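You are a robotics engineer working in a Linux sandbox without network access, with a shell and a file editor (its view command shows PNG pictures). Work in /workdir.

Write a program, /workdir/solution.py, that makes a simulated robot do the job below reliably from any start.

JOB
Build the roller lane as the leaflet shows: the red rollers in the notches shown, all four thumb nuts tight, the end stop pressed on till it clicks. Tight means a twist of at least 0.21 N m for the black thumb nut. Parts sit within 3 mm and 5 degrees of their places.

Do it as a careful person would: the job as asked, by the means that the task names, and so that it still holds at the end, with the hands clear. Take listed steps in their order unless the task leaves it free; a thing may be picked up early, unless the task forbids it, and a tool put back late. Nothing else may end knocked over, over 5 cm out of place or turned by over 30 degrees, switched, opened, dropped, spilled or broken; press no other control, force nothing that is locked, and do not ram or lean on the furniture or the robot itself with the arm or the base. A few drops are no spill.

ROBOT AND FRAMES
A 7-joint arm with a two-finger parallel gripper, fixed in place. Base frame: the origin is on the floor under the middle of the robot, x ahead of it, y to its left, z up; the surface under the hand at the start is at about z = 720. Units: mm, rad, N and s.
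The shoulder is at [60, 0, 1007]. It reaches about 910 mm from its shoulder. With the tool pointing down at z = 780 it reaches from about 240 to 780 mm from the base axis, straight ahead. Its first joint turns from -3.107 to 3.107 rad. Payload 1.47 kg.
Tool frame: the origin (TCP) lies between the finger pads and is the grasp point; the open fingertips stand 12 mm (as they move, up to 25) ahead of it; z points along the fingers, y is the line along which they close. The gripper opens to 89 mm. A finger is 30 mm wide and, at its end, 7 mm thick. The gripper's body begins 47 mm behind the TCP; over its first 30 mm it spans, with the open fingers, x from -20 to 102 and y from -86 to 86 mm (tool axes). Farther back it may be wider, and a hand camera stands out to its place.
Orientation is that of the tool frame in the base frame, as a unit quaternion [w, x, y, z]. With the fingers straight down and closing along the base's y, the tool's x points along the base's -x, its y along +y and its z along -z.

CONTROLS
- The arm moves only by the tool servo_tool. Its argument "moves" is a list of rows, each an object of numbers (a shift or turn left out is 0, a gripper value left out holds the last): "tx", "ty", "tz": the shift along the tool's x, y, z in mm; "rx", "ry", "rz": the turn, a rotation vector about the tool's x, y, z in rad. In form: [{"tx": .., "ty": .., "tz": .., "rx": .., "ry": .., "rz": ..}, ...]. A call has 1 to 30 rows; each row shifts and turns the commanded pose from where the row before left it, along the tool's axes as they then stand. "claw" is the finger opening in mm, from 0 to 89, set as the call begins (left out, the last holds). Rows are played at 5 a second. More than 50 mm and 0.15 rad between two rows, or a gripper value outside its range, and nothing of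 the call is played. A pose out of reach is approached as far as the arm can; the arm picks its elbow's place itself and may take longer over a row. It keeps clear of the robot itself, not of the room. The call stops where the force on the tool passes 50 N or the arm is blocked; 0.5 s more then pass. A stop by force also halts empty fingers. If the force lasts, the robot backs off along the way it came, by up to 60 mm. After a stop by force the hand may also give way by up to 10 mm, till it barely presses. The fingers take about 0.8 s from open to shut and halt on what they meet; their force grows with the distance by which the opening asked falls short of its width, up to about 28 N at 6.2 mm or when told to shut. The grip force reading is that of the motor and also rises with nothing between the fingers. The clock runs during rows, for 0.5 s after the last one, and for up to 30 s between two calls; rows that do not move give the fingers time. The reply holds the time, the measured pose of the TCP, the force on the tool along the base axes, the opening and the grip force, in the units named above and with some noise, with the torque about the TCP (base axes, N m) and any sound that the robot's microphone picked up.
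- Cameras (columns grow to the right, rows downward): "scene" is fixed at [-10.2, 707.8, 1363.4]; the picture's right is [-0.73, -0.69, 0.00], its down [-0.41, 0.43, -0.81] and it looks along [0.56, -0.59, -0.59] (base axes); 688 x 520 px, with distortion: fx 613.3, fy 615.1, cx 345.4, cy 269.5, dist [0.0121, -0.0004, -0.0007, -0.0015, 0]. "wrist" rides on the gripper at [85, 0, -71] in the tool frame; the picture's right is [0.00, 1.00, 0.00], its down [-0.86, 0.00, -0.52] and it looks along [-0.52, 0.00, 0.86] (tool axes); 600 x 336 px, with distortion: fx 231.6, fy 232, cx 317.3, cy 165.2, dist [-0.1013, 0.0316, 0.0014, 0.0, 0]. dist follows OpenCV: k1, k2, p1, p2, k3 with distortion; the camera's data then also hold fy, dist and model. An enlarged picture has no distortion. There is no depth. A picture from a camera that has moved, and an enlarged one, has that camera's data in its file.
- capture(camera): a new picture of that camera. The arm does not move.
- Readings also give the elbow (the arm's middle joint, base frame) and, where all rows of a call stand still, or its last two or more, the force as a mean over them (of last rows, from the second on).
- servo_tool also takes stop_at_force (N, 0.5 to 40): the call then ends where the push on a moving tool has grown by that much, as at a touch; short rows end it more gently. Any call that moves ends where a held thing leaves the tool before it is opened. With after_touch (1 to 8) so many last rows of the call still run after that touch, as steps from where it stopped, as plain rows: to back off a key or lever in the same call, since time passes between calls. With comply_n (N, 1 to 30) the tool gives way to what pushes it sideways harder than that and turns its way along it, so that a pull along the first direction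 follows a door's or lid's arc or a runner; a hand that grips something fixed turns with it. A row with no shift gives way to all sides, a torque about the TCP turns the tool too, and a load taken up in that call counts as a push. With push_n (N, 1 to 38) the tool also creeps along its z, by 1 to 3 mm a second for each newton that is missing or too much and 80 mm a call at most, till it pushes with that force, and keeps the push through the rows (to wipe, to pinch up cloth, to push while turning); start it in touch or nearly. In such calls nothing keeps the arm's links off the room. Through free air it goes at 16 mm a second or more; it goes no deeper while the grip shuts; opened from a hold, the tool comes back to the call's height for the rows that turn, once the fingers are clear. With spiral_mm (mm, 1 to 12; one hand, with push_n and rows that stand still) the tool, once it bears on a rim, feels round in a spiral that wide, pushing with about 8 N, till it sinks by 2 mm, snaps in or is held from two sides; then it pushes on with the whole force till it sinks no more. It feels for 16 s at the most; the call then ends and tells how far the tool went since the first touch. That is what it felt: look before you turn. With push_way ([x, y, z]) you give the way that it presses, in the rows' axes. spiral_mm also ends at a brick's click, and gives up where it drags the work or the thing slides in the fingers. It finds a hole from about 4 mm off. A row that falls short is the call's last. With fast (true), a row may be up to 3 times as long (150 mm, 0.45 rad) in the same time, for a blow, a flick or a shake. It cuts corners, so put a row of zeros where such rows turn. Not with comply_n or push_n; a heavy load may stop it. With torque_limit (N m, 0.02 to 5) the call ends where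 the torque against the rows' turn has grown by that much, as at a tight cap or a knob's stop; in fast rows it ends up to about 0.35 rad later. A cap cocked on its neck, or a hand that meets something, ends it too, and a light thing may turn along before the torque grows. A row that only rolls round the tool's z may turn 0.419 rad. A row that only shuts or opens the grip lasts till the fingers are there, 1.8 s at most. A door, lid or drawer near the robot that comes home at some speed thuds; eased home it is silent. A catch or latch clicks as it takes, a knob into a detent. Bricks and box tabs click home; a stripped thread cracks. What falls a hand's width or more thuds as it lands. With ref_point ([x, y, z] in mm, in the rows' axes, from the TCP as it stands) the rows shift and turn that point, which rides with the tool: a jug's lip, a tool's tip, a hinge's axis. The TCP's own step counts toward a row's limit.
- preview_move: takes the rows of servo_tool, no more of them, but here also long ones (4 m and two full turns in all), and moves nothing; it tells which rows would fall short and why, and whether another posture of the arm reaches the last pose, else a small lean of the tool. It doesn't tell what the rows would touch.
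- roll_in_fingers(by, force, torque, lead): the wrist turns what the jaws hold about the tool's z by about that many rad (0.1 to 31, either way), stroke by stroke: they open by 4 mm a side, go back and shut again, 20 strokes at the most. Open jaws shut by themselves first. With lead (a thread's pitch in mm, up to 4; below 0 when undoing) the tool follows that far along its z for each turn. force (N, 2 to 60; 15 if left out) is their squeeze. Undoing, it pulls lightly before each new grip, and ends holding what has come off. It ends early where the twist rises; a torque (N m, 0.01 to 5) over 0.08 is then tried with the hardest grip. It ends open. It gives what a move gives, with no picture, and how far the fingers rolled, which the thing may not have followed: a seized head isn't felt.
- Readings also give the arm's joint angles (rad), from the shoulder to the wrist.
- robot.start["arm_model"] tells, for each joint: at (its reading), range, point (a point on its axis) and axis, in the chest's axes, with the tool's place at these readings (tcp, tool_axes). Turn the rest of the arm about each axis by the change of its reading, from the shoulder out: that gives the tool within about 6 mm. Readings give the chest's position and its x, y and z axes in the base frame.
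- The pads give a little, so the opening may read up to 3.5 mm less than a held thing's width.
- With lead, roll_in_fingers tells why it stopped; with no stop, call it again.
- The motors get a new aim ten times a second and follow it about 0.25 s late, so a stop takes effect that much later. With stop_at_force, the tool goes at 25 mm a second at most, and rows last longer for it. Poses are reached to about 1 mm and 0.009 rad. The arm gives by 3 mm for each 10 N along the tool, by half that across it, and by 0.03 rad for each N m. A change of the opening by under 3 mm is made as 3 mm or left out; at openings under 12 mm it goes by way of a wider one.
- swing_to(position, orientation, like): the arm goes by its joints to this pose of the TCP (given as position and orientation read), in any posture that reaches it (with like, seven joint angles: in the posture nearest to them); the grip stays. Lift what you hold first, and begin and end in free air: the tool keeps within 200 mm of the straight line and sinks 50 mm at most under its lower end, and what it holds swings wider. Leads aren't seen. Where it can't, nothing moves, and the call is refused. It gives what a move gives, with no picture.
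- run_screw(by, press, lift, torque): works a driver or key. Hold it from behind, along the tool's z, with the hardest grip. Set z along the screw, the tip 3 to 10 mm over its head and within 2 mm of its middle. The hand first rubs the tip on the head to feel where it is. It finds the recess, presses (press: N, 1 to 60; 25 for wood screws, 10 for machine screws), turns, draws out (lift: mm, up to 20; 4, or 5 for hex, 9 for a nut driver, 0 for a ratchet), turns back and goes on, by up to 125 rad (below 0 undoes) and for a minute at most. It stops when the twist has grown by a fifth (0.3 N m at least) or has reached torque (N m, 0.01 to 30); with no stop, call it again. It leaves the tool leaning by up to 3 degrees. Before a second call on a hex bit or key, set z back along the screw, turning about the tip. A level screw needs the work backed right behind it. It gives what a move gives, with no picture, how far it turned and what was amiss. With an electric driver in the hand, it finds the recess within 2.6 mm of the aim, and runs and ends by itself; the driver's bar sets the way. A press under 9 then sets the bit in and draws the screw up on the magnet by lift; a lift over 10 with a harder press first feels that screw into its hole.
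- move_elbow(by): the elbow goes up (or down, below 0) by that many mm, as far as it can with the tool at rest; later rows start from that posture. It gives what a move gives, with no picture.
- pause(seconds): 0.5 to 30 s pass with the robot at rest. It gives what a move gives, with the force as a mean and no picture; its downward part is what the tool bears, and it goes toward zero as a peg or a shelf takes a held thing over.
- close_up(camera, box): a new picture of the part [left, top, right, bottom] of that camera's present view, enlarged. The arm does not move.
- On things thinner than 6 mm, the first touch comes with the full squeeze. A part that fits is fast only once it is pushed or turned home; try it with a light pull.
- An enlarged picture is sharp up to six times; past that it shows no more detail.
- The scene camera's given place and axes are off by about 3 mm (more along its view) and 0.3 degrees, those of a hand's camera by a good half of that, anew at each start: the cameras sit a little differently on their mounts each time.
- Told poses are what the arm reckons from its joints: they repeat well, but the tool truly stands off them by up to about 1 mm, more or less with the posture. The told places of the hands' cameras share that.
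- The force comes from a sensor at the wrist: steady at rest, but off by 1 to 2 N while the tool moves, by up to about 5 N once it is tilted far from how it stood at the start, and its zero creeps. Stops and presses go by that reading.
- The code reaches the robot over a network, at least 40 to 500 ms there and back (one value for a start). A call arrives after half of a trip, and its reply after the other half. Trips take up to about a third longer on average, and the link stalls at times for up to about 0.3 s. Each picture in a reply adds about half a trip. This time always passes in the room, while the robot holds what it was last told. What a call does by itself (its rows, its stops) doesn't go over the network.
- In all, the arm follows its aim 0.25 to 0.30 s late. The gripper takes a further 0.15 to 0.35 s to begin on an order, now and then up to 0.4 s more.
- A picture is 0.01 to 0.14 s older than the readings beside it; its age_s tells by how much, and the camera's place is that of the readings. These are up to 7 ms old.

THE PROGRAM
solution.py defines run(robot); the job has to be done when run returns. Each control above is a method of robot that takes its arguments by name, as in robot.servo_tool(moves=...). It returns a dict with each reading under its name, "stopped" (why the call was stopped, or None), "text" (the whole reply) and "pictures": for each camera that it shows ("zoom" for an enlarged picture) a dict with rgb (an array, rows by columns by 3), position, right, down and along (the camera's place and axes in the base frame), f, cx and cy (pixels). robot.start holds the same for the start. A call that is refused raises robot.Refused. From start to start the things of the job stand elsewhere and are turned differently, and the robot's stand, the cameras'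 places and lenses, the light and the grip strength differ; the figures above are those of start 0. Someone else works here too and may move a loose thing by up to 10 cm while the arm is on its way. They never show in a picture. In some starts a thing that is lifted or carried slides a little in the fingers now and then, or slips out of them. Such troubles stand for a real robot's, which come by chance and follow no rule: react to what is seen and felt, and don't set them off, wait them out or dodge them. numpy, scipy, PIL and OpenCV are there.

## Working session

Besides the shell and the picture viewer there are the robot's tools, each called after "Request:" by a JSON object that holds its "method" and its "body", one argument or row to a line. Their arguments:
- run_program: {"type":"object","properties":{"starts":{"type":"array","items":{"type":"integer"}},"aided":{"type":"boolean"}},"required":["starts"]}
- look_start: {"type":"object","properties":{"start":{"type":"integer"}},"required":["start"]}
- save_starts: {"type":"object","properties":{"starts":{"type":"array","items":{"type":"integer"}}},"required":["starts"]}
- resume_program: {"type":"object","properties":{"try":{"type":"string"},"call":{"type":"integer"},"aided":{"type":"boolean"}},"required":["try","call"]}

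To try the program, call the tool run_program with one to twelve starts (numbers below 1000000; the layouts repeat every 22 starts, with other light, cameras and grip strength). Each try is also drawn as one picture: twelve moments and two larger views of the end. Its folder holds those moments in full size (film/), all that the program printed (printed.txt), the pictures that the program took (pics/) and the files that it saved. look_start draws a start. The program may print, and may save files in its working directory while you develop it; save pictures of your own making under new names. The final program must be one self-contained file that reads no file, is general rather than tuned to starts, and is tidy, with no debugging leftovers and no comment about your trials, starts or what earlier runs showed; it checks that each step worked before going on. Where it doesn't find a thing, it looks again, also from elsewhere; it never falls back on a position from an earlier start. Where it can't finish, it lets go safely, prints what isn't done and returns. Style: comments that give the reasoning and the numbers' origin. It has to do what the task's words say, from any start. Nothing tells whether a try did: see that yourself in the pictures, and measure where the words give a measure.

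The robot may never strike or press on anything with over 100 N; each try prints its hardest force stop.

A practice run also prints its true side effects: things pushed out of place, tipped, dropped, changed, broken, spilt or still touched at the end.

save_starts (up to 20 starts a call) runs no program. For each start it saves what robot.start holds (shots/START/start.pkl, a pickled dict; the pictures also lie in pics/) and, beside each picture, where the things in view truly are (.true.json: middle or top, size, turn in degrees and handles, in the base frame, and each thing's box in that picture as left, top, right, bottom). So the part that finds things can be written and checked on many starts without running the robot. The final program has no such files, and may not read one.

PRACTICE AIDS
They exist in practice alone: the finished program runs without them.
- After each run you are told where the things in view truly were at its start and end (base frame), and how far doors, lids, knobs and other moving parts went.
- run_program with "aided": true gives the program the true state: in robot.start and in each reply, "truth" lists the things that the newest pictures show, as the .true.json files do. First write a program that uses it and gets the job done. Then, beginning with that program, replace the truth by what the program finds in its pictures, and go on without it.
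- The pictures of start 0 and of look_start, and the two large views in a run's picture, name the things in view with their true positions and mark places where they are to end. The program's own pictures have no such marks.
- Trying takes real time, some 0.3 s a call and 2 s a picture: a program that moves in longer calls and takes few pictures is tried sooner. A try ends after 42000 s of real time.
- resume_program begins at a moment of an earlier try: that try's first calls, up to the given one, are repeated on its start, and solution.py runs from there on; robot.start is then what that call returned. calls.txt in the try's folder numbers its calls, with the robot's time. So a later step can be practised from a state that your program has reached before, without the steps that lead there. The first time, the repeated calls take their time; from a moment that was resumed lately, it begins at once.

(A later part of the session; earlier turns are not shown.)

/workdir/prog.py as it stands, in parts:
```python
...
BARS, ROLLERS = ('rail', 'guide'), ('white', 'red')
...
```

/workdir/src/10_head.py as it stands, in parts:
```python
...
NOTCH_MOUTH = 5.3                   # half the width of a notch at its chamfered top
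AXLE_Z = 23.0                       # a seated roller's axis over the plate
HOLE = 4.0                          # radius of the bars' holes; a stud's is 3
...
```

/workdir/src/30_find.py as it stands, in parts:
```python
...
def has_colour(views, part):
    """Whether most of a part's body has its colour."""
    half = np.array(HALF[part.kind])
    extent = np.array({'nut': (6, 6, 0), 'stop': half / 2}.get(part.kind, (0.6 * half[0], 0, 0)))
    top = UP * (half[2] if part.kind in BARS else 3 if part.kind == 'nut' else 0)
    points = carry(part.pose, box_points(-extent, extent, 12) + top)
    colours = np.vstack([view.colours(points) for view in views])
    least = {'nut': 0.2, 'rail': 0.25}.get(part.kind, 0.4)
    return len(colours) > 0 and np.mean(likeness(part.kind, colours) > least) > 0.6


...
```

```bash
cd /workdir && cat src/70_build.py dev_log.py off.py build.py
```

```text
# ---------------------------------------------------------------------------------------------
# Building
# ---------------------------------------------------------------------------------------------
SURE = {'rail': 0.75, 'guide': 0.75, 'stop': 0.7, 'white': 0.42, 'red': 0.42, 'nut': 0.55}
# How far a part may be off in the fingers. The flat pads fix its place across them and two of
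# its turns. A guide shows nothing by which to tell its place along itself.
IN_HAND = {'rail': (3, 0.7, 2, 0.01, 0.03, 0.002), 'guide': (0.01, 0.7, 2, 0.01, 0.03, 0.002),
           'white': (5, 0.7, 2, 1e-4, 0.08, 0.02), 'red': (5, 0.7, 2, 1e-4, 0.08, 0.02),
           'nut': (2, 2, 1, 0.08, 0.08, 1e-4), 'stop': (2, 2, 2, 0.05, 0.05, 0.05)}
# How far over its seat a part first meets the lane: at the studs' tops, the rails' or the tab's.
ENTRY = {'rail': STUD_TOP, 'guide': STUD_TOP - 28, 'white': 8.0, 'red': 8.0,
         'nut': STUD_TOP - 44 - THREAD, 'stop': 2 * TAB_HALF[2]}
TIGHT = 0.3         # N m: the task's 0.21 with a margin for the error of the wrist's reading


def offset(part, goal):
    """How far a part is from a goal: in mm, and in rad about the axes that tell."""
    miss = inverse(goal) @ part.pose
    axes = {'nut': [2], 'white': [0], 'red': [0]}.get(part.kind, [0, 2])
    return (np.linalg.norm(miss[:3, 3]),
            max(np.arccos(min(1, miss[2, 2] if axis == 2 else abs(miss[0, 0]))) for axis in axes))


class Builder(Workplace):
    """Puts the parts into the lane. Seats are poses in the lane's frame."""

    def __init__(self, robot):
        super().__init__(robot)
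        self.origin = None          # where the held part lay
        self.width = 0.0            # and the width by which it is held

    def inspect(self, part):
        """Takes a close look at a loose part. Gives it with its exact pose, and the views."""
        views = self.close_views(part)
        seen = best_fit(views, ways_to_lie(part), ROUGH[part.kind], (7, 5, 3, 2, 1.5, 1))
        self.loose.remove(part)
        if min(support([view], seen) for view in views) < 0.8 * SURE[part.kind] or not has_colour(views, seen):
            self.refuted.append(part)
            raise Setback('it is not where it was seen')
        if part.kind == 'stop':
            seen = self.right_way_up(seen)
        self.loose.append(seen)
        return seen, views

    def right_way_up(self, stop):
        """Sets the end stop's z to point away from its socket, which shows as a dark hollow."""
        if stop.pose[:3, 2] @ (UP - 0.5 * unit(stop.middle * (1, 1, 0))) < 0:
            stop = stop.at(stop.pose @ turned(np.pi, 0, 0))     # z now points up, or at the robot
        end, axis = stop.pose @ pose((0, 0, HALF['stop'][2])), stop.pose[:3, 2]
        yaw = self.yaw_along(stop.pose[:3, 1])
        view = self.look(end[:3, 3], 200, yaw, slant=-axis * (1, 1, 0), points=stop.corners(5))
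        hollow, rim = (np.median(view.colours(carry(end, [(x, y, 0) for x in (-3, 0, 3) for y in ys]))[:, 0])
                       for ys in ((-7, 0, 7), (-22, -18, 18, 22)))
        return stop.at(stop.pose @ turned(np.pi * (abs(np.log(hollow / rim)) > 0.2), 0, 0))

    def pick(self, part, views, goals):
        """Picks a part up by a grip with which it can be set down at one of the goals."""
        arm = self.arm
        for _ in range(3):
            grip = plan_grip(arm, self.room(), part, goals)
            if not grip:
                raise Setback('the hand has no room to grip it')
            _, tool, opening, self.width = grip
            self.travel(backed(tool, APPROACH), opening)
            view = arm.view(part.corners(10))       # it may have been moved meanwhile
            seen = fit(views + [view], part, np.multiply(ROUGH[part.kind], 0.4), (2.5, 1.5, 1))
            if support([view], seen) < 0.7 * SURE[part.kind]:
                raise Setback('it is no longer where it was')
            tool = seen.pose @ inverse(part.pose) @ tool
            moved = np.abs(seen.corners() - part.corners()).max()
            self.loose[self.loose.index(part)] = part = seen
            if moved < 2.5:
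                break
        arm.move(backed(tool, 30), rest=0)
        left = arm.feel(tool, 5.0, step=4.0)
        if left > 4:
            arm.move(backed(arm.aim, APPROACH - left))
            raise Setback('the fingers met something')
        if arm.reply['stopped']:        # they touch the table: do not scrape along it
            arm.move(raised(arm.aim, 1.0))
        arm.grip(0)
        if abs(arm.opening - self.width + 1) > 3.5:     # the pads give by up to 3.5 mm
            self.let_go(opening)
            raise Setback('the fingers missed it')
        # Closing has squared the part up between the pads.
        hold = inverse(arm.tool) @ part.pose
        closing = (inverse(part.pose) @ tool)[:3, 1]
        hold = pose(hold[:3, 3] * (1, 0, 1), turn_onto(hold[:3, :3] @ closing, np.array([0, 1.0, 0])) @ hold[:3, :3])
        self.loose.remove(part)
        self.held, self.origin, arm.holding = part.at(hold), part.pose, True
        arm.move(raised(arm.aim, 8), raised(arm.aim, 45), step=12.0)

    def let_go(self, opening):
        self.held = None
        self.arm.grip(opening)
        self.arm.move(backed(self.arm.aim, APPROACH), step=20.0)

    def measure_hold(self):
        """Measures how the part sits in the fingers, where it may have slid. Gives the view."""
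        held = self.held.at(self.arm.tool @ self.held.pose)
        view = self.arm.view(held.corners(8))
        held, slack = held.at(view.tool @ self.held.pose), IN_HAND[held.kind]
        seen = fit([view], held, slack, (3, 2, 1.5, 1, 1))
        if seen.quality < 1.2 * SURE[held.kind]:
            slid = [held.at(view.tool @ pose((x, 0, z), turn(0, tilt, 0)) @ self.held.pose)
                    for x in (0, -5, 5)[:1 if held.kind == 'guide' else 3] for z in (0, 4) for tilt in (0, -0.12, 0.12)]
            other = best_fit([view], slid, np.multiply(slack, (1.5, 1, 1.5, 1, 2, 1)), (6, 4, 3, 2, 1.5, 1, 1))
            seen = other if other.quality > seen.quality + 0.05 else seen
        if seen.quality < 0.7 * SURE[held.kind]:
            raise Setback('it does not sit in the fingers as it should')
        self.held = seen.at(inverse(view.tool) @ seen.pose)
        return view

    def release_for(self, goals):
        release = plan_release(self.arm, self.room(), self.held, self.width, goals, self.arm.aim)
        if not release:
            raise Setback('the hand has no room to set it down')
        return release[1:]

    def set_down(self, goals):
        """Lays the held part on the table at one of the goals, and gives it as it lies."""
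        tool, opening = self.release_for(goals)
        self.travel(raised(tool, 40))
        self.arm.feel(raised(tool, -2), 4.0, step=3.0)
        part = self.held.at(self.arm.tool @ self.held.pose)
        self.let_go(opening)
        self.loose.append(part)
        return part

    def fetch(self, kind, seat):
        """Picks up a part of a kind: the one that is easiest to get at."""
        if not any(part.kind == kind for part in self.loose):
            raise Setback('none is to be seen')
        room, goals = self.room(), [self.lane.pose @ seat]

        def difficulty(part):
            others = room.without(part).points
            crowding = 30 - np.clip(part.gap_to(others[others[:, 2] > TABLE + 8]).min(), 0, 30)
            return crowding / 100 - part.quality + np.linalg.norm(part.middle - goals[0][:3, 3]) / 2000

        part, views = self.inspect(min((part for part in self.loose if part.kind == kind), key=difficulty))
        if not plan_grip(self.arm, room, part, goals):
            part, views = self.inspect(self.lay_out(part, views, goals))
        self.pick(part, views, goals)

    def lay_out(self, part, views, goals):
        """Moves a part that cannot go into the lane as it lies to the free part of the mat."""
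        room = self.room().without(part)
        spots = carry(self.mat.pose, [(x, 85, 0) for x in (0, 110, -110, 330, -330)])
        spot = next((spot for spot in spots if np.linalg.norm(room.points - spot, axis=1).min() > 65), spots[0])
        up = np.argmax(np.abs(part.pose[2, :3]))
        level = turn_onto(part.pose[:3, up] * np.sign(part.pose[2, up]), UP) @ part.pose[:3, :3]
        places = [pose(spot + UP * HALF[part.kind][up], turn(0, 0, yaw) @ level) for yaw in np.radians(range(0, 360, 30))]
        places = [place for place in places if plan_grip(self.arm, room, part.at(place), goals)]
        if not places:
            raise Setback('it lies so that it cannot be put in')
        self.pick(part, views, places)
        return self.set_down(places)

    def insert(self, seat):
        """Lowers the held part onto its seat and lets go of it."""
        arm, kind = self.arm, self.held.kind
        hover = ENTRY[kind] + 25
        for attempt in range(4):
            if attempt:
                self.measure_lane()
            self.travel(raised(self.release_for([self.lane.pose @ seat])[0], hover))
            self.measure_hold()
            self.check_lane(seat)
            tool, opening = self.release_for([self.lane.pose @ seat])
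            self.travel(raised(tool, hover))
            arm.settle(raised(tool, ENTRY[kind] + 4), *((0.35, 0.0015) if kind in BARS else (0.9,) if kind in ROLLERS else (0.4,)))
            if self.lower(tool):
                return self.let_go(opening)
            arm.move(raised(tool, hover), step=10.0)
        raise Setback('it does not go in')

    def check_lane(self, seat):
        """Makes sure from where the hand is that the lane still stands where it was measured."""
        view = self.arm.view()
        view.hide(carry(view.tool, self.held.corners(1.0)))
        seen = fit([view], self.lane, (2, 2, 0.01, 1e-5, 1e-5, 0.005), (4, 2.5, 1.5, 1))
        if seen.quality < 0.35 or np.linalg.norm((seen.pose - self.lane.pose) @ seat[:, 3]) > 1.2:
            self.measure_lane()

    def lower(self, tool):
        """Feels the held part down to its seat. False if it is caught on the way."""
        arm, kind = self.arm, self.held.kind
        if kind in BARS:
            # A bar that rests on one stud hardly pushes back, but it pries at the wrist.
            _, before = arm.load()
            if arm.feel(raised(tool, ENTRY[kind] - 5), 4.0, step=1.5) > 2:
                return False
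            if np.linalg.norm(arm.load()[1] - before) > 0.15:
                return False
        # A nut stays on its stud, and the end stop on its tab, once it is half way on.
        enough = {'nut': 5.0, 'stop': 11.0}.get(kind, 2.0)
        for force in (4.0, 7.0):
            arm.feel(raised(tool, -2), force, step=3.0 if kind in BARS else 1.5)
            if arm.tool[2, 3] - tool[2, 3] < enough:
                return True
        return False

    def confirm(self, kind, seat, views):
        """Notes a part as built if the views show it on its seat, within the task's 3 mm and 5 degrees."""
        slack = (1.5, 1.5, 1.5, 1e-4 if kind in ROLLERS else 0.02, 0.02, 1e-4 if kind == 'nut' else 0.02)
        seen = fit(views, Part(kind, self.lane.pose @ seat), slack, (3, 2, 1.5, 1))
        distance, angle = offset(seen, self.lane.pose @ seat)
        if seen.quality < 0.7 * SURE[kind] or distance > 3 or angle > np.radians(5) or not has_colour(views, seen):
            raise Setback('it does not sit in its place')
        self.lane.built.append(seen.at(inverse(self.lane.pose) @ seen.pose))

    def tighten(self, seat):
        """Screws down the nut that sits on the stud over a seat."""
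        arm, stud = self.arm, carry(self.lane.pose, seat[:3, 3])
        # The fingertips 3 mm over the nut's foot, so that they stay clear of the guide.
        height = THREAD - HALF['nut'][2] + 3 + tip_reach(28)
        tool = pose(stud + UP * height, tool_axes(np.pi + heading(stud)))
        self.travel(raised(tool, 30), 42)
        arm.settle(raised(tool, 16), 0.4)
        if arm.feel(tool, 5.0) > 3:
            raise Setback('the fingers met something')
        for _ in range(6):      # a call rolls about 17 rad, and the thread takes 38
            reply = arm.roll(31.0, TIGHT)
            if 'torque' in str(reply['stopped']):
                break
        check = arm.roll(1.0, TIGHT)
        arm.move(raised(arm.aim, APPROACH), step=20.0)
        if 'torque' not in str(check['stopped']) or abs(check['fingers rolled']) > 0.5:
            raise Setback('it does not come tight')

    def press(self, seat):
        """Presses the end stop home with the shut fingers."""
        arm = self.arm
        top = carry(self.lane.pose @ seat, (0, 0, HALF['stop'][2]))
        tool = pose(top + UP * tip_reach(0), tool_axes(self.yaw_along(self.lane.pose[:3, 0])))
        self.travel(raised(tool, 35), 0.1)
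        arm.feel(raised(tool, -20), 40.0)
        arm.load()
        arm.move(raised(tool, 60), step=20.0)

    def install(self, kind, seat):
        loose_seat = raised(seat, THREAD) if kind == 'nut' else seat
        for part in self.loose:
            distance, angle = offset(part, self.lane.pose @ seat)
            if part.kind == kind and distance < (9 if kind in ('nut', 'stop') else 3) and angle < 0.3:
                self.loose.remove(part)     # it went in at an earlier attempt
                break
        else:
            self.fetch(kind, loose_seat)
            self.insert(loose_seat)
        if kind == 'nut':
            self.tighten(seat)
        elif kind == 'stop':
            self.press(seat)
        part = Part(kind, self.lane.pose @ seat)
        if kind in ROLLERS:
            return self.confirm(kind, seat, self.close_views(part))
        views = self.measure_lane()
        self.confirm(kind, seat, views if kind in BARS else self.close_views(part))

    def recover(self):
        """After a setback: empties the hand, straightens the arm and looks at everything anew."""
        if self.held and self.arm.holding:
            self.set_down([self.origin])
        self.held = None
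        self.travel(HOME)
        self.arm.swing(HOME)
        self.survey()

    def steps(self, reds):
        """The leaflet's steps in its order, as (kind, seat)."""
        rail, guide, nut = 2 * HALF['rail'][2], 2 * HALF['guide'][2], 2 * HALF['nut'][2]
        sides = (-STUD_Y, STUD_Y)
        notches = reds + [notch for notch in range(len(NOTCHES)) if notch not in reds]
        return ([('rail', pose((0, y, rail / 2))) for y in sides]
                + [('red' if notch in reds else 'white', pose((NOTCHES[notch], 0, AXLE_Z), turn(0, 0, np.pi / 2)))
                   for notch in notches]
                + [('guide', pose((0, y, rail + guide / 2))) for y in sides]
                + [('nut', pose((x, y, rail + guide + nut / 2))) for x, y in rectangle(0, 0, STUD_X, STUD_Y)]
                + [('stop', pose((TAB_X, 0, HALF['stop'][2])))])

    def prepare(self):
        """Finds the plate and the parts, and reads the leaflet. Gives the steps to take."""
        self.find_lane()
        views = self.overlook()
        reds = self.read_leaflet(views)
        self.calibrate()
        self.mat = fit(views, Part('mat', self.lane.pose @ pose((0, MAT_Y, -PLATE))),
                       (8, 8, 0.01, 1e-5, 1e-5, 0.02), (8, 5, 3, 2))
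        self.survey(views)
        return self.steps(reds)


def run(robot):
    builder = Builder(robot)
    steps = builder.prepare()
    for kind, seat in steps:
        for attempt in range(4):
            try:
                if attempt:
                    builder.recover()
                builder.install(kind, seat)
                break
            except Setback as setback:
                print('%s: %s' % (NAMES[kind], setback))
        else:
            return
    builder.travel(HOME)


# ---- development only ----
import pickle, time, traceback, sys
np.set_printoptions(precision=2, suppress=True, linewidth=220)
LOG, TRACE, T0 = [], [], time.time()
CUR = {'arm': None, 'depth': 0, 'job': None}
def say(*a):
    arm = CUR['arm']
    TRACE.append('%6.1f %5.0f %s%s' % (arm.reply['clock'] if arm else 0, time.time() - T0, ' ' * CUR['depth'], ' '.join(str(x) for x in a)))
def pp(w):
    return '%s %s' % (w[:3, 3], 1000 * turn_vector(w[:3, :3]).round(4))
_vi = View.__init__
def _view_init(self, picture, camera, tool=None, opening=None):
    _vi(self, picture, camera, tool, opening)
    self.picture, self.opening_, self.index = picture, opening, None
View.__init__ = _view_init
_av = Arm.view
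def _arm_view(self, points=None):
    v = _av(self, points)
    if v.index is None:
        v.index = len(LOG)
        pic = dict(v.picture); pic['rgb'] = cv2.imencode('.jpg', pic['rgb'], [cv2.IMWRITE_JPEG_QUALITY, 95, cv2.IMWRITE_JPEG_SAMPLING_FACTOR, cv2.IMWRITE_JPEG_SAMPLING_FACTOR_444])[1]
        f = sys._getframe(1); tags = []
        while f and len(tags) < 3:
            if f.f_code.co_name not in ('view', '_arm_view', '<listcomp>', '<lambda>', '<genexpr>', 'wrapped', 'look'): tags.append(f.f_code.co_name)
            f = f.f_back
        job = CUR['job']
        LOG.append(dict(pic=pic, tool=v.tool, opening=v.opening_, error=self.camera.error.copy(), gains=self.camera.gains, tag='<'.join(tags), clock=self.reply['clock'], fits=[],
                        held=job and job.held and (job.held.kind, job.held.pose)))
    return v
Arm.view = _arm_view
def pack(p):
    return (p.kind, p.pose.copy(), p.quality, [(b.kind, b.pose) for b in getattr(p, 'built', [])])
def _wrap_fit(name):
    inner = globals()[name]
    def wrapped(views, start, *a, **k):
        r = inner(views, start, *a, **k)
        caller = sys._getframe(1).f_code.co_name
        if caller not in ('<genexpr>', 'find_parts', 'read_panel', 'find_plate'):
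            s = start if name == 'fit' else start[0]
            d = inverse(s.pose) @ r.pose
            say('fit', caller, r.kind, 'views', [v.index for v in views], 'q %.2f' % r.quality, np.array([support([v], r) for v in views]), 'moved', d[:3, 3], (1000 * turn_vector(d[:3, :3])).round(1))
            for v in views:
                if v.index is not None: LOG[v.index]['fits'].append(pack(r) + (caller, s.pose))
        return r
    globals()[name] = wrapped
_wrap_fit('fit'); _wrap_fit('best_fit')
def _wrap(cls, name, after=None):
    inner = getattr(cls, name)
    def wrapped(self, *a, **k):
        CUR['job'] = self
        say(name, *[x if isinstance(x, str) else '%s %s tilt %.2f q %.2f' % (x.kind, carry(inverse(self.lane.pose), x.middle), np.arccos(np.clip(x.pose[2, 2], -1, 1)), x.quality) if isinstance(x, Part) else x[:3, 3] if isinstance(x, np.ndarray) and x.shape == (4, 4) else '' for x in a], 'call', CALLS[0])
        CUR['depth'] += 1
        try:
            r = inner(self, *a, **k)
            if after: after(self, r)
            return r
        except Setback as e:
            if not hasattr(e, 'said'): e.said = True; say('!! SETBACK', e)
            raise
        finally: CUR['depth'] -= 1
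    setattr(cls, name, wrapped)
def _loose(self, r):
    say('loose', '; '.join('%s %s %.2f' % (p.kind, carry(inverse(self.lane.pose), p.middle).round(), p.quality) for p in self.loose))
def _held(self, r):
    say('held', self.held.pose[:3, 3], 'x', self.held.pose[:3, 0].round(3), 'z', self.held.pose[:3, 2].round(3), 'open', self.arm.opening, 'lean', yaw_and_lean(self.arm.tool)[1], 'joints', np.array(self.arm.reply['joint angles']), 'model roll %.2f' % self.arm.posture(self.arm.tool)[2])
for n, f in (('survey', _loose), ('calibrate', lambda s, r: say('lane', pp(s.lane.pose), 'cam', pp(s.arm.camera.error))), ('measure_lane', None), ('read_leaflet', lambda s, r: say(r))):
    _wrap(Workplace, n, f)
for n, f in (('install', None), ('inspect', None), ('pick', _held), ('measure_hold', _held), ('lower', lambda s, r: say('->', r)), ('tighten', None), ('press', None), ('recover', None), ('set_down', None), ('lay_out', None), ('right_way_up', lambda s, r: say(r.pose[:3, 2])), ('confirm', None)):
    if hasattr(Builder, n): _wrap(Builder, n, f)
CALLS = [0]
class Spy:
    def __init__(self, robot): self._r = robot; self.start = robot.start; self.Refused = robot.Refused
    def __getattr__(self, name):
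        def call(**k):
            CALLS[0] += 1
            r = getattr(self._r, name)(**k)
            if name in ('roll_in_fingers', 'pause') or r.get('stopped') or 'stop_at_force' in k or 'push_n' in k or r.get('sound') or 'sound' in r['text'] or 'hear' in r['text']:
                extra = {x: r[x] for x in r if x not in KNOWN}
                say('.', name, {x: k[x] for x in k if x != 'moves'}, 'pos', r.get('position'), 'F', r.get('ft_force'), 'M', r.get('moment'), 'op', r.get('opening'), 'stopped:', r.get('stopped'), extra or '')
            return r
        return call
KNOWN = {'clock', 'position', 'orientation', 'ft_force', 'moment', 'opening', 'grasp_force', 'joint angles', 'elbow', 'chest position', 'chest axes', 'stopped', 'text', 'pictures', 'truth'}
_ai = Arm.__init__
def _arm_init(self, robot):
    _ai(self, robot); CUR['arm'] = self
Arm.__init__ = _arm_init
_as = Arm.settle
def _settle(self, goal, *a, **k):
    c = CALLS[0]; _as(self, goal, *a, **k)
    say('settle calls', CALLS[0] - c, 'miss', self.tool[:3, 3] - goal[:3, 3], (1000 * turn_vector(self.tool[:3, :3] @ goal[:3, :3].T)).round(1))
Arm.settle = _settle
def save_log():
    pickle.dump(LOG, open('views.pkl', 'wb'))
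    open('trace.txt', 'w').write('\n'.join(TRACE) + '\n')
_run = run
def run(robot):
    try:
        _run(Spy(robot))
    except Exception:
        say(traceback.format_exc()); print(traceback.format_exc()[-900:])
    finally:
        say('end'); print('calls', CALLS[0], 'real', int(time.time() - T0))
        save_log()
"""offline helpers"""
import pickle, numpy as np, cv2, importlib, sys
import prog
from prog import *
from mont import mont
np.set_printoptions(precision=2, suppress=True, linewidth=220)
def load(d, camera=None, use_error=False):
    L = pickle.load(open(d + '/views.pkl', 'rb'))
    out = []
    for e in L:
        pic = dict(e['pic']); pic['rgb'] = cv2.imdecode(pic['rgb'], 1)
        if camera is None:
            camera = Camera(pic); camera.gains = e['gains']
        cam = camera
        if use_error:
            cam = Camera.__new__(Camera); cam.lens = camera.lens; cam.gains = e['gains']; cam.error = e['error']
        v = View(pic, cam, e['tool'], e['opening']); v.entry = e; v.rgb = pic['rgb']; out.append(v)
    return out, camera
def draw(v, items=(), scale=1, mask=False, base=None):
    im = np.clip(v.image, 0, 255).astype(np.uint8) if base is None else base
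    if mask: im = (im * (0.5 + 0.5 * v.free[..., None])).astype(np.uint8)
    if scale != 1: im = cv2.resize(im, None, fx=scale, fy=scale, interpolation=cv2.INTER_CUBIC)
    for part in items:
        where = part.pose; o = part.outline(carry(inverse(where), v.eye))
        p = carry(where, o[:, :3]); p = p[v.shows(p)]
        if len(p) == 0: continue
        for x, y in v.project(p)[0]:
            cv2.circle(im, (int(round((x + .5) * scale - .5)), int(round((y + .5) * scale - .5))), 0 if scale < 2 else 1, (255, 0, 255), -1)
    return im
import sys,glob
src=''.join(open(f).read() for f in sorted(glob.glob('src/*.py')))
open('prog.py','w').write(src)
extra=''.join(open(f).read() for f in sys.argv[1:])
open('solution.py','w').write(src+extra)
```

View /workdir/start0/pics/000_scene.png

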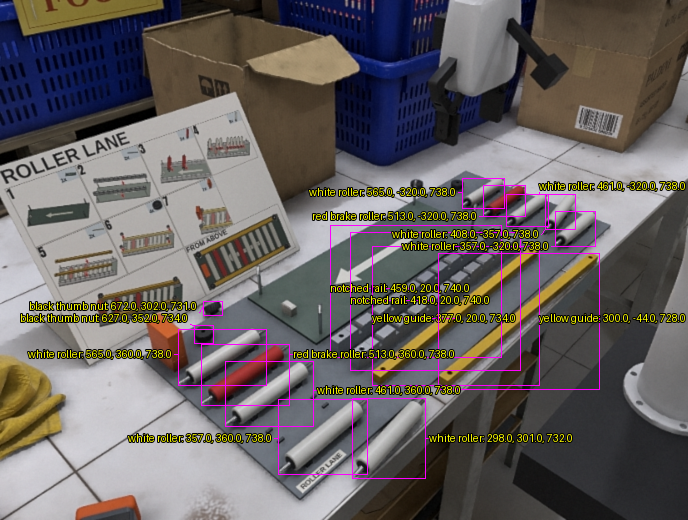

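```bash
cd /workdir && ls runs/010_start0 runs/010_start0/film | head -40; ls v | head -80; cat mont.py; cat lastrun.sh
```

```text
runs/010_start0:
calls.txt
film
film.png
pics
printed.txt
solution.py
trace.txt
views.pkl

runs/010_start0/film:
00_0s.png
01_17s.png
02_39s.png
03_56s.png
04_83s.png
05_100s.png
06_119s.png
07_141s.png
08_172s.png
09_211s.png
10_256s.png
11_297s.png
a.png
b.png
c.png
import sys, pickle, numpy as np, cv2
from PIL import Image
def mont(ims, cols, name):
    h=max(i.shape[0] for i in ims); w=max(i.shape[1] for i in ims)
    rows=(len(ims)+cols-1)//cols
    M=np.zeros((rows*h,cols*w,3),np.uint8)
    for k,i in enumerate(ims):
        M[(k//cols)*h:(k//cols)*h+i.shape[0],(k%cols)*w:(k%cols)*w+i.shape[1]]=i[...,:3]
    Image.fromarray(M).save(name)
if __name__=='__main__':
    mont([np.array(Image.open(f).convert('RGB')) for f in sys.argv[3:]], int(sys.argv[2]), sys.argv[1])
ls -d runs/* | tail -1
```

```bash
cd /workdir && python3 - <<'E'
import re
p='src/30_find.py'; s=open(p).read()
s=s.replace(""".get(part.kind, (0.6 * half[0], 0, 0)))""",""".get(part.kind, (0.88 * half[0] if part.kind in BARS else 45, 0, 0)))""")
open(p,'w').write(s)
E
python3 build.py dev_log.py
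```

```text
(no output)
```

Request:
{"method": "run_program", "body": {
  "starts": [0]
}}

```text
start 0: the program ran to its end; ended at 377 s after 186 calls; force stops 0; side effects: none; picture: runs/011_start0/film.png
truly, at the start (base frame, mm): notched rail middle [459.0, 20.0, 740.0], turned -90.0 degrees; yellow guide middle [377.0, 20.0, 734.0], turned -90.0 degrees; notched rail middle [418.0, 20.0, 740.0], turned -90.0 degrees; yellow guide middle [300.0, -44.0, 728.0], turned -92.0 degrees; white roller middle [461.0, 360.0, 738.0], turned -90.0 degrees; red brake roller middle [513.0, -320.0, 738.0], turned -90.0 degrees; white roller middle [357.0, 360.0, 738.0], turned -90.0 degrees; white roller middle [408.0, -357.0, 738.0], turned 99.0 degrees; red brake roller middle [513.0, 360.0, 738.0], turned -90.0 degrees; white roller middle [565.0, -320.0, 738.0], turned -90.0 degrees; white roller middle [298.0, 301.0, 732.0], turned 95.0 degrees; white roller middle [461.0, -320.0, 738.0], turned -90.0 degrees; white roller middle [565.0, 360.0, 738.0], turned -90.0 degrees; white roller middle [357.0, -320.0, 738.0], turned -90.0 degrees; black thumb nut middle [672.0, 302.0, 731.0], turned -114.0 degrees; black thumb nut middle [627.0, 352.0, 734.0], turned -90.0 degrees
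truly, at the end (base frame, mm): notched rail middle [646.0, 20.0, 746.0], turned -90.0 degrees; yellow guide middle [377.0, 20.0, 734.0], turned -90.0 degrees; notched rail middle [504.0, 20.0, 746.0], turned -90.0 degrees; yellow guide middle [300.0, -44.0, 728.0], turned -92.0 degrees; white roller middle [461.0, 360.0, 738.0], turned -90.0 degrees; red brake roller middle [513.0, -320.0, 738.0], turned -90.0 degrees; white roller middle [357.0, 360.0, 738.0], turned -90.0 degrees; white roller middle [408.0, -357.0, 738.0], turned 98.0 degrees; red brake roller middle [574.0, 153.0, 751.0], turned -180.0 degrees; white roller middle [565.0, -320.0, 738.0], turned -90.0 degrees; white roller middle [298.0, 301.0, 732.0], turned 95.0 degrees; white roller middle [461.0, -320.0, 738.0], turned -90.0 degrees; white roller middle [565.0, 360.0, 738.0], turned -90.0 degrees; white roller middle [357.0, -320.0, 738.0], turned -90.0 degrees; black thumb nut middle [672.0, 302.0, 731.0], turned -114.0 degrees; black thumb nut middle [627.0, 352.0, 734.0], turned -90.0 degrees
red roller: it does not sit in its place
red roller: it lies so that it cannot be put in
red roller: it lies so that it cannot be put in
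red roller: it lies so that it cannot be put in
calls 186 real 475
```

```bash
cd /workdir && cut -c1-260 runs/011_start0/trace.txt | sed -n '9,200p'
```

```text
  56.5    54  loose rail [  0. 155.   9.] 0.98; rail [  0. 114.   9.] 0.97; guide [ -0. 197.   3.] 1.00; guide [-64. 272.  -3.] 0.96; red [340.  61.   6.] 0.79; red [-339.   60.    7.] 0.78; stop [393. -54.  26.] 1.00; white [341.   9.   4.] 0.85; white [-340.
  56.5    54 install rail [  0. -71.  14.] call 36
  56.5    54  inspect rail [  0.14 114.37   8.8 ] tilt 0.00 q 0.97 call 36
  69.6    63   fit inspect rail views [17, 18] q 1.00 [1. 1.] moved [ 0.1   0.51 -0.54] [ 1.4 -1.9  2.2]
  69.6    63  pick rail [  0.24 114.87   8.27] tilt 0.00 q 1.00   call 40
  76.4    68   fit pick rail views [17, 18, 19] q 0.96 [1.   1.   0.92] moved [-0.03  0.19  0.14] [ 0.5  2.1 -0.4]
  77.8    70   . servo_tool {'stop_at_force': 5.0} pos [460.6, 20.4, 761.0] F [0.0, 0.1, 0.0] M [-0.01, -0.01, 0.01] op 26.0 stopped: None {"joints allow a turn about the tool's z of": [5.411, -1.396]}
  84.5    79   held [ 0.39  0.   20.92] x [ 1. -0. -0.] z [-0.  0. -1.] open 16.0 lean [-0.01  0.    0.  ] joints [ 0.68  0.08 -0.62  2.49  0.07  0.59 -1.57] model roll -1.51
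  87.6    83  measure_hold call 48
  87.6    83   fit measure_hold rail views [20] q 0.98 [0.98] moved [0.02 0.48 0.43] [-1.2 -1.5 -0.4]
  87.6    83   held [ 0.41 -0.48 20.49] x [ 1.    0.   -0.01] z [-0.01 -0.   -1.  ] open 16.0 lean [-0.01  0.    0.  ] joints [ 0.47  0.57 -0.53  1.69  0.33  0.97 -1.74] model roll -1.53
  87.6    84  fit check_lane lane views [21] q 1.00 [1.] moved [-0.29  0.73  0.  ] [ 0.   0.  -0.9]
  90.7    87  settle calls 2 miss [-0.41 -0.15  0.19] [-0.9 -0.9  0.2]
  90.7    87  lower [646.01  19.45 766.11] call 53
  90.7    89   . pause {'seconds': 0.5} pos [645.7, 19.3, 830.2] F [0.2, -0.2, -4.6] M [0.03, 0.04, 0.0] op 16.0 stopped: None {'mean force': [0.09, -0.26, -4.62]}
  92.0    91   . servo_tool {'stop_at_force': 4.0} pos [646.0, 19.4, 820.8] F [-0.3, 0.1, -4.4] M [-0.03, -0.05, 0.01] op 16.0 stopped: None {"joints allow a turn about the tool's z of": [5.236, -2.094]}
  94.1    92   . pause {'seconds': 0.5} pos [646.1, 19.6, 820.6] F [0.0, -0.1, -4.4] M [0.01, -0.01, 0.01] op 16.0 stopped: None {'mean force': [-0.26, 0.1, -4.31]}
  95.3   100   . servo_tool {'stop_at_force': 4.0} pos [646.1, 19.3, 767.1] F [-0.1, 0.2, -2.6] M [-0.01, 0.05, 0.01] op 16.0 stopped: stopped in row 19: the force on the tool changed by as much as was asked; the commanded pose now lies on the row's line, as f
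 100.0   100   -> True
 104.0   104  measure_lane call 60
 116.3   114   fit measure_lane lane views [23, 24, 25, 26] q 0.99 [0.95 1.   1.   1.  ] moved [ 0.53  0.27 -0.  ] [-0.   0.   0.9]
 116.3   114   fit measure_lane lane views [23, 24, 25, 26] q 0.99 [0.95 1.   1.   1.  ] moved [ 0.51  0.31 -0.  ] [-0.   0.   0.6]
 116.3   114  confirm rail [  0. -71.  14.]  call 68
 116.3   114   fit confirm rail views [23, 24, 25, 26] q 0.93 [0.93 0.94 0.   0.  ] moved [-0.46 -1.07 -0.51] [ 2.9 -0.7  0.2]
 116.3   114 install rail [ 0. 71. 14.] call 68
 116.3   114  inspect rail [ -0.2  155.02   8.68] tilt 0.00 q 0.98 call 68
 123.4   120   fit inspect rail views [27, 28] q 1.00 [1. 1.] moved [ 0.27  1.06 -0.45] [-0.8 -3.7 -1.9]
 123.4   120  pick rail [  0.07 156.08   8.23] tilt 0.00 q 1.00   call 72
 126.5   123   fit pick rail views [27, 28, 29] q 1.00 [1.   1.   0.99] moved [0.05 0.05 0.73] [-0.  -0.5  1.3]
 127.6   125   . servo_tool {'stop_at_force': 5.0} pos [418.7, 20.9, 761.6] F [0.2, 0.1, 0.3] M [-0.02, 0.03, 0.0] op 25.6 stopped: None {"joints allow a turn about the tool's z of": [5.411, -1.396]}
 134.4   135   held [-0.41 -0.   20.99] x [ 1. -0. -0.] z [-0.  0. -1.] open 16.0 lean [0. 0. 0.] joints [ 0.68 -0.07 -0.64  2.64 -0.07  0.56 -1.46] model roll -1.51
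 136.7   138  measure_hold call 80
 136.7   139   fit measure_hold rail views [30] q 1.00 [1.] moved [-0.31  0.53 -0.05] [-1.7  4.  -0.3]
 136.7   139   held [-0.71 -0.53 21.03] x [1. 0. 0.] z [ 0. -0. -1.] open 16.0 lean [0. 0. 0.] joints [ 0.74  0.11 -0.7   2.3   0.1   0.76 -1.6 ] model roll -1.52
 136.7   140  fit check_lane lane views [31] q 0.78 [0.78] moved [-0.73 -0.48  0.  ] [-0.   0.  -0.4]
 141.5   147  settle calls 4 miss [ 0.13 -0.47  0.29] [-2.6 -1.4 -1.8]
 141.5   147  lower [503.77  20.97 766.61] call 87
 141.5   148   . pause {'seconds': 0.5} pos [503.9, 20.5, 830.6] F [-0.1, -0.3, -4.5] M [0.04, -0.02, 0.01] op 16.0 stopped: None {'mean force': [-0.05, -0.38, -4.43]}
 142.9   151   . servo_tool {'stop_at_force': 4.0} pos [503.6, 20.9, 821.4] F [-0.2, 0.2, -4.2] M [-0.04, -0.02, -0.01] op 16.0 stopped: None {"joints allow a turn about the tool's z of": [5.236, -1.396]}
 144.9   152   . pause {'seconds': 0.5} pos [503.5, 20.9, 821.1] F [0.1, 0.1, -4.1] M [-0.02, 0.01, -0.01] op 16.0 stopped: None {'mean force': [-0.04, 0.06, -4.14]}
 146.1   161   . servo_tool {'stop_at_force': 4.0} pos [503.8, 21.6, 767.8] F [-0.8, -0.4, -3.2] M [-0.25, -0.06, -0.07] op 16.0 stopped: stopped in row 19: the force on the tool changed by as much as was asked; the commanded pose now lies on the row's line, a
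 150.8   161   -> True
 154.8   166  measure_lane call 94
 166.4   175   fit measure_lane lane views [34, 35, 36, 37] q 0.92 [0.91 0.84 0.94 0.97] moved [ 0.   -0.29 -0.  ] [-0.   0.   0.4]
 166.4   175   fit measure_lane lane views [34, 35, 36, 37] q 0.94 [0.99 0.86 0.94 0.97] moved [ 0.01 -0.09 -0.  ] [-0.   0.  -0.2]
 166.4   175  confirm rail [ 0. 71. 14.]  call 102
 166.4   175   fit confirm rail views [34, 35, 36, 37] q 0.93 [0.94 0.91 0.   0.  ] moved [ 0.93 -0.7  -0.33] [ 2.4 -2.8 -1. ]
 166.4   175 install red [133.   0.  23.] call 102
 166.4   175  inspect red [339.15  60.71   6.35] tilt 0.01 q 0.79 call 102
 172.0   180   fit inspect red views [38, 39] q 0.89 [0.94 0.83] moved [1.14 0.78 0.81] [ -0.  -12.    1.2]
 172.0   180  pick red [340.29  61.48   7.15] tilt 0.00 q 0.89   call 106
 174.4   182   fit pick red views [38, 39, 40] q 0.89 [0.91 0.87 0.9 ] moved [0.08 0.15 0.  ] [-0.  -1.6 -0.1]
 176.4   185   . servo_tool {'stop_at_force': 5.0} pos [513.0, 361.1, 759.2] F [0.3, -0.1, 0.1] M [0.0, 0.03, 0.01] op 39.6 stopped: None {"joints allow a turn about the tool's z of": [4.538, -2.793]}
 183.9   194   held [-0.48 -0.   20.52] x [ 1. -0. -0.] z [-0.  0. -1.] open 24.0 lean [ 0. -0.  0.] joints [ 1.13  0.63 -0.53  1.76  0.41  0.86 -1.16] model roll -0.90
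 188.5   199  measure_hold call 114
 188.5   200   fit measure_hold red views [41] q 0.88 [0.88] moved [-0.75  0.56 -0.72] [ 0.  11.  -2.1]
 188.5   200   held [-1.23 -0.56 21.24] x [1.   0.   0.01] z [ 0.01  0.   -1.  ] open 24.0 lean [ 0. -0.  0.] joints [ 1.08  0.64 -0.89  1.93  0.64  0.89 -0.14] model roll 0.29
 188.5   201  fit check_lane lane views [42] q 0.64 [0.64] moved [-0.5   0.37  0.  ] [ 0.  -0.  -3.1]
 191.6   203  settle calls 1 miss [-0.51 -0.27 -0.03] [ 4.2 -3.4  4.1]
 191.6   203  lower [575.31 152.77 775.83] call 118
 191.6   209   . servo_tool {'stop_at_force': 4.0} pos [575.3, 153.0, 773.9] F [0.2, 0.7, -0.1] M [0.0, -0.02, -0.05] op 24.0 stopped: None {"joints allow a turn about the tool's z of": [3.491, -4.014]}
 194.3   209   -> True
 202.7   217  confirm red [133.   0.  23.]  call 126
 202.7   217   fit confirm red views [43, 44] q 0.87 [0.86 0.87] moved [-0.39  0.62 -3.14] [-0.   2.7  1.3]
 202.7   217   !! SETBACK it does not sit in its place
 202.7   217 recover call 126
 209.8   222  survey call 128
 228.9   245   loose guide [ -1. 196.   2.] 0.99; guide [-65. 272.  -3.] 0.97; red [-339.   60.    7.] 0.80; red [129.  -5.  13.] 0.53; stop [392. -54.  27.] 1.00; white [-340.    9.    5.] 0.82; white [341.   9.   4.] 0.80; white [-377.  165.    6.] 0.74; whi
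 228.9   245 install red [133.   0.  23.] call 142
 228.9   245  inspect red [-339.4    59.66    7.35] tilt 0.01 q 0.80 call 142
 242.3   254   fit inspect red views [51, 52] q 0.82 [0.87 0.77] moved [-0.65  0.92  0.02] [0.  3.3 1.3]
 242.3   266  lay_out red [-340.04   60.58    7.37] tilt 0.00 q 0.82   call 146
 242.3   295   !! SETBACK it lies so that it cannot be put in
 242.3   295 recover call 146
 278.3   317  survey call 148
 296.7   339   loose guide [ -1. 197.   2.] 0.99; guide [-64. 272.  -4.] 0.97; red [-340.   59.    7.] 0.74; red [131.  -6.  17.] 0.58; stop [393. -54.  26.] 1.00; white [341.   9.   4.] 0.84; white [-341.    9.    4.] 0.82; white [340. 112.   7.] 0.78; white 
 296.7   339 install red [133.   0.  23.] call 162
 296.7   339  inspect red [-339.62   59.41    6.8 ] tilt 0.00 q 0.74 call 162
 309.9   348   fit inspect red views [59, 60] q 0.92 [0.88 0.95] moved [-1.21  0.94 -0.23] [ 0.   9.6 -4.3]
 309.9   358  lay_out red [-340.83   60.35    6.56] tilt 0.01 q 0.92   call 166
 309.9   388   !! SETBACK it lies so that it cannot be put in
 309.9   388 recover call 166
 345.7   409  survey call 168
 364.2   430   loose guide [ -1. 197.   2.] 0.99; guide [-65. 273.  -4.] 0.97; red [-340.   59.    7.] 0.78; red [129.  -5.  13.] 0.55; stop [393. -54.  26.] 1.00; white [340.   9.   4.] 0.85; white [-341.    9.    5.] 0.82; white [339. 112.   7.] 0.78; white 
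 364.2   430 install red [133.   0.  23.] call 182
 364.2   430  inspect red [-339.83   59.42    6.69] tilt 0.00 q 0.78 call 182
 377.2   440   fit inspect red views [67, 68] q 0.91 [0.87 0.94] moved [-0.99  0.81 -0.06] [ 0.3  8.7 -6.8]
 377.2   449  lay_out red [-340.82   60.22    6.63] tilt 0.00 q 0.91   call 186
 377.2   476   !! SETBACK it lies so that it cannot be put in
 377.2   476 end
```

```bash
cd /workdir && python3 - <<'E'
p='src/10_head.py'; s=open(p).read()
s=s.replace("AXLE_Z = 23.0 ","AXLE_Z = 19.3 ")
open(p,'w').write(s)
p='src/70_build.py'; s=open(p).read()
s=s.replace("'white': 8.0, 'red': 8.0,","'white': 12.0, 'red': 12.0,")
open(p,'w').write(s)
E
python3 build.py dev_log.py
cat > tr.py <<'E'
"""compact trace: python3 tr.py dir [from_clock] [to_clock] [grep]"""
import sys,re
d=sys.argv[1]; a=float(sys.argv[2]) if len(sys.argv)>2 else 0; b=float(sys.argv[3]) if len(sys.argv)>3 else 1e9
g=sys.argv[4] if len(sys.argv)>4 else None
for l in open(d+'/trace.txt'):
    m=re.match(r'\s*([\d.]+)\s+(\d+) (.*)',l)
    if not m: print(l.rstrip()); continue
    t=float(m[1])
    if not a<=t<=b: continue
    s=m[3]
    s=re.sub(r"\"joints allow a turn about the tool's z of\": \[[^\]]*\],? ?",'',s)
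    s=re.sub(r"'stopped in row \d+': (\"[^\"]*\"|'[^']*')",'',s)
    s=s.replace("the force on the tool changed by as much as was asked; the commanded pose now lies on the row's line, as far along as the tool got",'touch').replace('stopped: None','').replace('{}','').replace('stopped: stopped in','').replace("servo_tool {'stop_at_force':",'feel{')
    s=re.sub(r'(?<=\S) +',' ',s).replace('[ ','[').replace(' ]',']')
    if g and not re.search(g,s): continue
    print('%.0f'%t,s[:330])
E
```

```text
(no output)
```

Request:
{"method": "run_program", "body": {
  "starts": [0,1]
}}

```text
start 0: the program ran to its end; ended at 1853 s after 949 calls; force stops 0; side effects: lane nut3 is still touched; picture: runs/012_start0/film.png
truly, at the start (base frame, mm): notched rail middle [459.0, 20.0, 740.0], turned -90.0 degrees; yellow guide middle [377.0, 20.0, 734.0], turned -90.0 degrees; notched rail middle [418.0, 20.0, 740.0], turned -90.0 degrees; yellow guide middle [300.0, -44.0, 728.0], turned -92.0 degrees; white roller middle [461.0, 360.0, 738.0], turned -90.0 degrees; red brake roller middle [513.0, -320.0, 738.0], turned -90.0 degrees; white roller middle [357.0, 360.0, 738.0], turned -90.0 degrees; white roller middle [408.0, -357.0, 738.0], turned 99.0 degrees; red brake roller middle [513.0, 360.0, 738.0], turned -90.0 degrees; white roller middle [565.0, -320.0, 738.0], turned -90.0 degrees; white roller middle [298.0, 301.0, 732.0], turned 95.0 degrees; white roller middle [461.0, -320.0, 738.0], turned -90.0 degrees; white roller middle [565.0, 360.0, 738.0], turned -90.0 degrees; white roller middle [357.0, -320.0, 738.0], turned -90.0 degrees; black thumb nut middle [672.0, 302.0, 731.0], turned -114.0 degrees; black thumb nut middle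 [627.0, 352.0, 734.0], turned -90.0 degrees
truly, at the end (base frame, mm): notched rail middle [646.0, 20.0, 746.0], turned -90.0 degrees; yellow guide middle [646.0, 20.0, 768.0], turned -90.0 degrees; notched rail middle [504.0, 20.0, 746.0], turned -90.0 degrees; yellow guide middle [503.0, 21.0, 768.0], turned -90.0 degrees; white roller middle [574.0, 76.0, 751.0], turned -180.0 degrees; red brake roller middle [574.0, 39.0, 751.0], turned 0.0 degrees; white roller middle [574.0, 1.0, 751.0], turned -180.0 degrees; white roller middle [574.0, -113.0, 751.0], turned -180.0 degrees; red brake roller middle [574.0, 153.0, 751.0], turned -180.0 degrees; white roller middle [575.0, 115.0, 751.0], turned 0.0 degrees; white roller middle [574.0, -151.0, 751.0], turned 0.0 degrees; white roller middle [575.0, -37.0, 751.0], turned 0.0 degrees; white roller middle [574.0, 191.0, 751.0], turned -180.0 degrees; white roller middle [574.0, -75.0, 751.0], turned 0.0 degrees; black thumb nut middle [672.0, 302.0, 731.0], turned -114.0 degrees; black thumb nut middle [503.0, 225.0, 784.0], turned -141.0 degrees
thumb nut: it does not go in
thumb nut: it does not go in
thumb nut: it does not go in
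thumb nut: it does not go in
calls 949 real 3284

start 1: the program ran to its end; ended at 44 s after 27 calls; force stops 0; side effects: none; picture: runs/012_start1/film.png
truly, at the start (base frame, mm): notched rail middle [409.0, -80.0, 740.0], turned -90.0 degrees; yellow guide middle [327.0, -80.0, 734.0], turned -90.0 degrees; notched rail middle [368.0, -80.0, 740.0], turned -90.0 degrees; yellow guide middle [282.0, -105.0, 734.0], turned -93.0 degrees; white roller middle [411.0, 260.0, 738.0], turned -90.0 degrees; red brake roller middle [463.0, -420.0, 738.0], turned -90.0 degrees; white roller middle [307.0, 260.0, 738.0], turned -90.0 degrees; white roller middle [359.0, -420.0, 738.0], turned -90.0 degrees; red brake roller middle [461.0, 414.0, 732.0], turned 18.0 degrees; white roller middle [585.0, -493.0, 738.0], turned -26.0 degrees; white roller middle [359.0, 260.0, 738.0], turned -90.0 degrees; white roller middle [411.0, -420.0, 738.0], turned -90.0 degrees; white roller middle [515.0, 260.0, 738.0], turned -90.0 degrees; white roller middle [307.0, -420.0, 738.0], turned -90.0 degrees; black thumb nut middle [577.0, 192.0, 734.0], turned -90.0 degrees; black thumb nut middle [577.0, 252.0, 734.0], turned -90.0 degrees
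truly, at the end (base frame, mm): notched rail middle [409.0, -80.0, 740.0], turned -90.0 degrees; yellow guide middle [327.0, -80.0, 734.0], turned -90.0 degrees; notched rail middle [368.0, -80.0, 740.0], turned -90.0 degrees; yellow guide middle [282.0, -105.0, 734.0], turned -93.0 degrees; white roller middle [411.0, 260.0, 738.0], turned -90.0 degrees; white roller middle [307.0, 260.0, 738.0], turned -90.0 degrees; red brake roller middle [461.0, 414.0, 732.0], turned 18.0 degrees; white roller middle [359.0, 260.0, 738.0], turned -90.0 degrees; white roller middle [515.0, 260.0, 738.0], turned -90.0 degrees; black thumb nut middle [577.0, 192.0, 734.0], turned -90.0 degrees; black thumb nut middle [577.0, 252.0, 734.0], turned -90.0 degrees; black thumb nut middle [560.0, -352.0, 734.0], turned 2.0 degrees; end stop middle [577.0, 312.0, 759.0], turned -90.0 degrees; lane bed middle [524.0, -80.0, 758.0], turned -90.0 degrees; lane kit board middle [442.0, -80.0, 725.0], turned -90.0 degrees; near empty carton flap middle [779.0, -185.0, 1004.0], turned to 212.0 degrees (shut 0.0, open 190.0)
truly, parts that move: near empty carton flap turns from 0 (shut) to 190 (open) degrees: 212 at the start, 212 to 212 on the way, 212 at the end
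solution.py", line 1532, in run
    steps = builder.prepare()
  File "solution.py", line 1523, in prepare
    self.calibrate()
    ~~~~~~~~~~~~~~^^
  File "solution.py", line 1600, in wrapped
    r = inner(self, *a, **k)
  File "solution.py", line 1201, in calibrate
    views = [self.look(middle, 230, yaw * np.pi, off=0.2, lean=lean, points=frame)
             ~~~~~~~~~^^^^^^^^^^^^^^^^^^^^^^^^^^^^^^^^^^^^^^^^^^^^^^^^^^^^^^^^^^^^
  File "solution.py", line 1127, in look
    self.travel(tool)
    ~~~~~~~~~~~^^^^^^
  File "solution.py", line 1112, in travel
    return arm.move(*route, step=30.0 if self.held else 45.0, **options)
           ~~~~~~~~^^^^^^^^^^^^^^^^^^^^^^^^^^^^^^^^^^^^^^^^^^^^^^^^^^^^^
  File "solution.py", line 845, in move
    raise Setback('the arm did not get there (%s)' % (self.reply['stopped'] or 'fell short'))
<run_path>.Setback: the arm did not get there (fell short)

calls 27 real 36
```

```bash
cd /workdir && python3 tr.py runs/012_start0 0 2000 'install|SETBACK|confirm.*views|->|recover|tighten|press' | cut -c1-200
```

```text
56 install rail [0. -71. 14.] call 36
109   -> True
126   fit confirm rail views [29, 30, 31, 32] q 0.95 [0.93 0.96 0. 0.] moved [-0.99 -0.98 -0.34] [2.8 -5. 0.2]
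126 install rail [0. 71. 14.] call 80
167   -> True
182   fit confirm rail views [44, 45, 46, 47] q 0.95 [0.95 0. 0. 0.94] moved [0.29 -0.85 -0.66] [2.7 -0. -0.2]
182 install red [133. 0. 19.3] call 122
208   -> True
216   fit confirm red views [53, 54] q 0.83 [0.81 0.86] moved [-0.83 -0.21 0.26] [-0. 2.4 -0.1]
216 install red [19. 0. 19.3] call 146
244   -> True
252   fit confirm red views [60, 61] q 0.85 [0.86 0.85] moved [-0.66 0.59 0.24] [0. 2.5 -2.9]
252 install white [171. 0. 19.3] call 170
282   -> True
291   fit confirm white views [67, 68] q 0.85 [0.85 0.85] moved [-0.71 0.24 0.26] [-0. 3.5 -0.6]
291 install white [95. 0. 19.3] call 194
320   -> True
329   fit confirm white views [74, 75] q 0.81 [0.8 0.82] moved [-1.2 0.43 0.29] [-0. 2.5 1.]
329 install white [57. 0. 19.3] call 218
358   -> True
367   fit confirm white views [81, 82] q 0.80 [0.78 0.82] moved [-0.54 0.64 0.3] [-0. 3.3 -0.1]
367 install white [-19. 0. 19.3] call 242
402   -> True
411   fit confirm white views [88, 89] q 0.82 [0.83 0.81] moved [-0.77 0.75 0.19] [-0. 3.4 -0.8]
411 install white [-57. 0. 19.3] call 266
442   -> True
450   fit confirm white views [95, 96] q 0.80 [0.78 0.82] moved [-1.05 0.07 0.37] [-0. 3.9 -0.3]
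450 install white [-95. 0. 19.3] call 290
482   -> True
490   fit confirm white views [102, 103] q 0.81 [0.8 0.82] moved [-0.19 -0.12 0.35] [-0. 4.5 1.5]
490 install white [-133. 0. 19.3] call 314
519   -> True
527   fit confirm white views [109, 110] q 0.85 [0.85 0.86] moved [-0.45 0.03 0.01] [-0. 2.7 1.2]
527 install white [-171. 0. 19.3] call 338
564   -> True
572   fit confirm white views [116, 117] q 0.85 [0.85 0.86] moved [-0.71 -0.38 0.59] [0. 4.6 1.4]
572 install guide [0. -71. 36.] call 362
630   -> True
645   fit confirm guide views [131, 132, 133, 134] q 0.97 [0.98 0. 0. 0.95] moved [0.59 -0.19 -0.28] [0.1 -0.6 0.]
645 install guide [0. 71. 36.] call 408
683   -> True
699   fit confirm guide views [142, 143, 144, 145] q 1.00 [1. 1. 0. 0.] moved [0.49 -0.1 -0.14] [-0.4 -0.7 -0.]
699 install nut [205. 71. 52.] call 442
744   -> False
774   -> True
778  tighten [205. 71. 52.] call 489
972   fit confirm nut views [165, 166] q 0.83 [0.83 0.84] moved [0.66 -0.09 0.92] [-0.9 -6.5 0.]
972 install nut [-205. 71. 52.] call 511
1001   -> False
1029   -> False
1054   -> False
1078   -> True
1082  tighten [-205. 71. 52.] call 582
1274   fit confirm nut views [194, 195] q 0.77 [0.8 0.74] moved [0.28 0.02 0.7] [-5. -2.8 0.]
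1274 install nut [-205. -71. 52.] call 603
1300   -> False
1327   -> False
1355   -> False
1382   -> False
1384  !! SETBACK it does not go in
1384 recover call 670
1418 install nut [-205. -71. 52.] call 691
1449   -> False
1478   -> False
1506   -> False
1534   -> False
1535  !! SETBACK it does not go in
1535 recover call 760
1569 install nut [-205. -71. 52.] call 781
1607   -> False
1639   -> False
1671   -> False
1702   -> False
1703  !! SETBACK it does not go in
1703 recover call 860
1737 install nut [-205. -71. 52.] call 881
1769   -> False
1796   -> False
1824   -> False
1852   -> False
1853  !! SETBACK it does not go in
```

```bash
cd /workdir && tail -12 runs/012_start1/calls.txt | cut -c1-400
```

```text
16 23.4 s capture
17 26.2 s servo_tool
18 26.4 s close_up
19 31.9 s servo_tool
20 32.1 s close_up
21 36.9 s servo_tool
22 37.0 s close_up
23 39.5 s servo_tool
24 39.7 s close_up
25 41.7 s servo_tool
26 41.9 s close_up
27 44.3 s servo_tool
```

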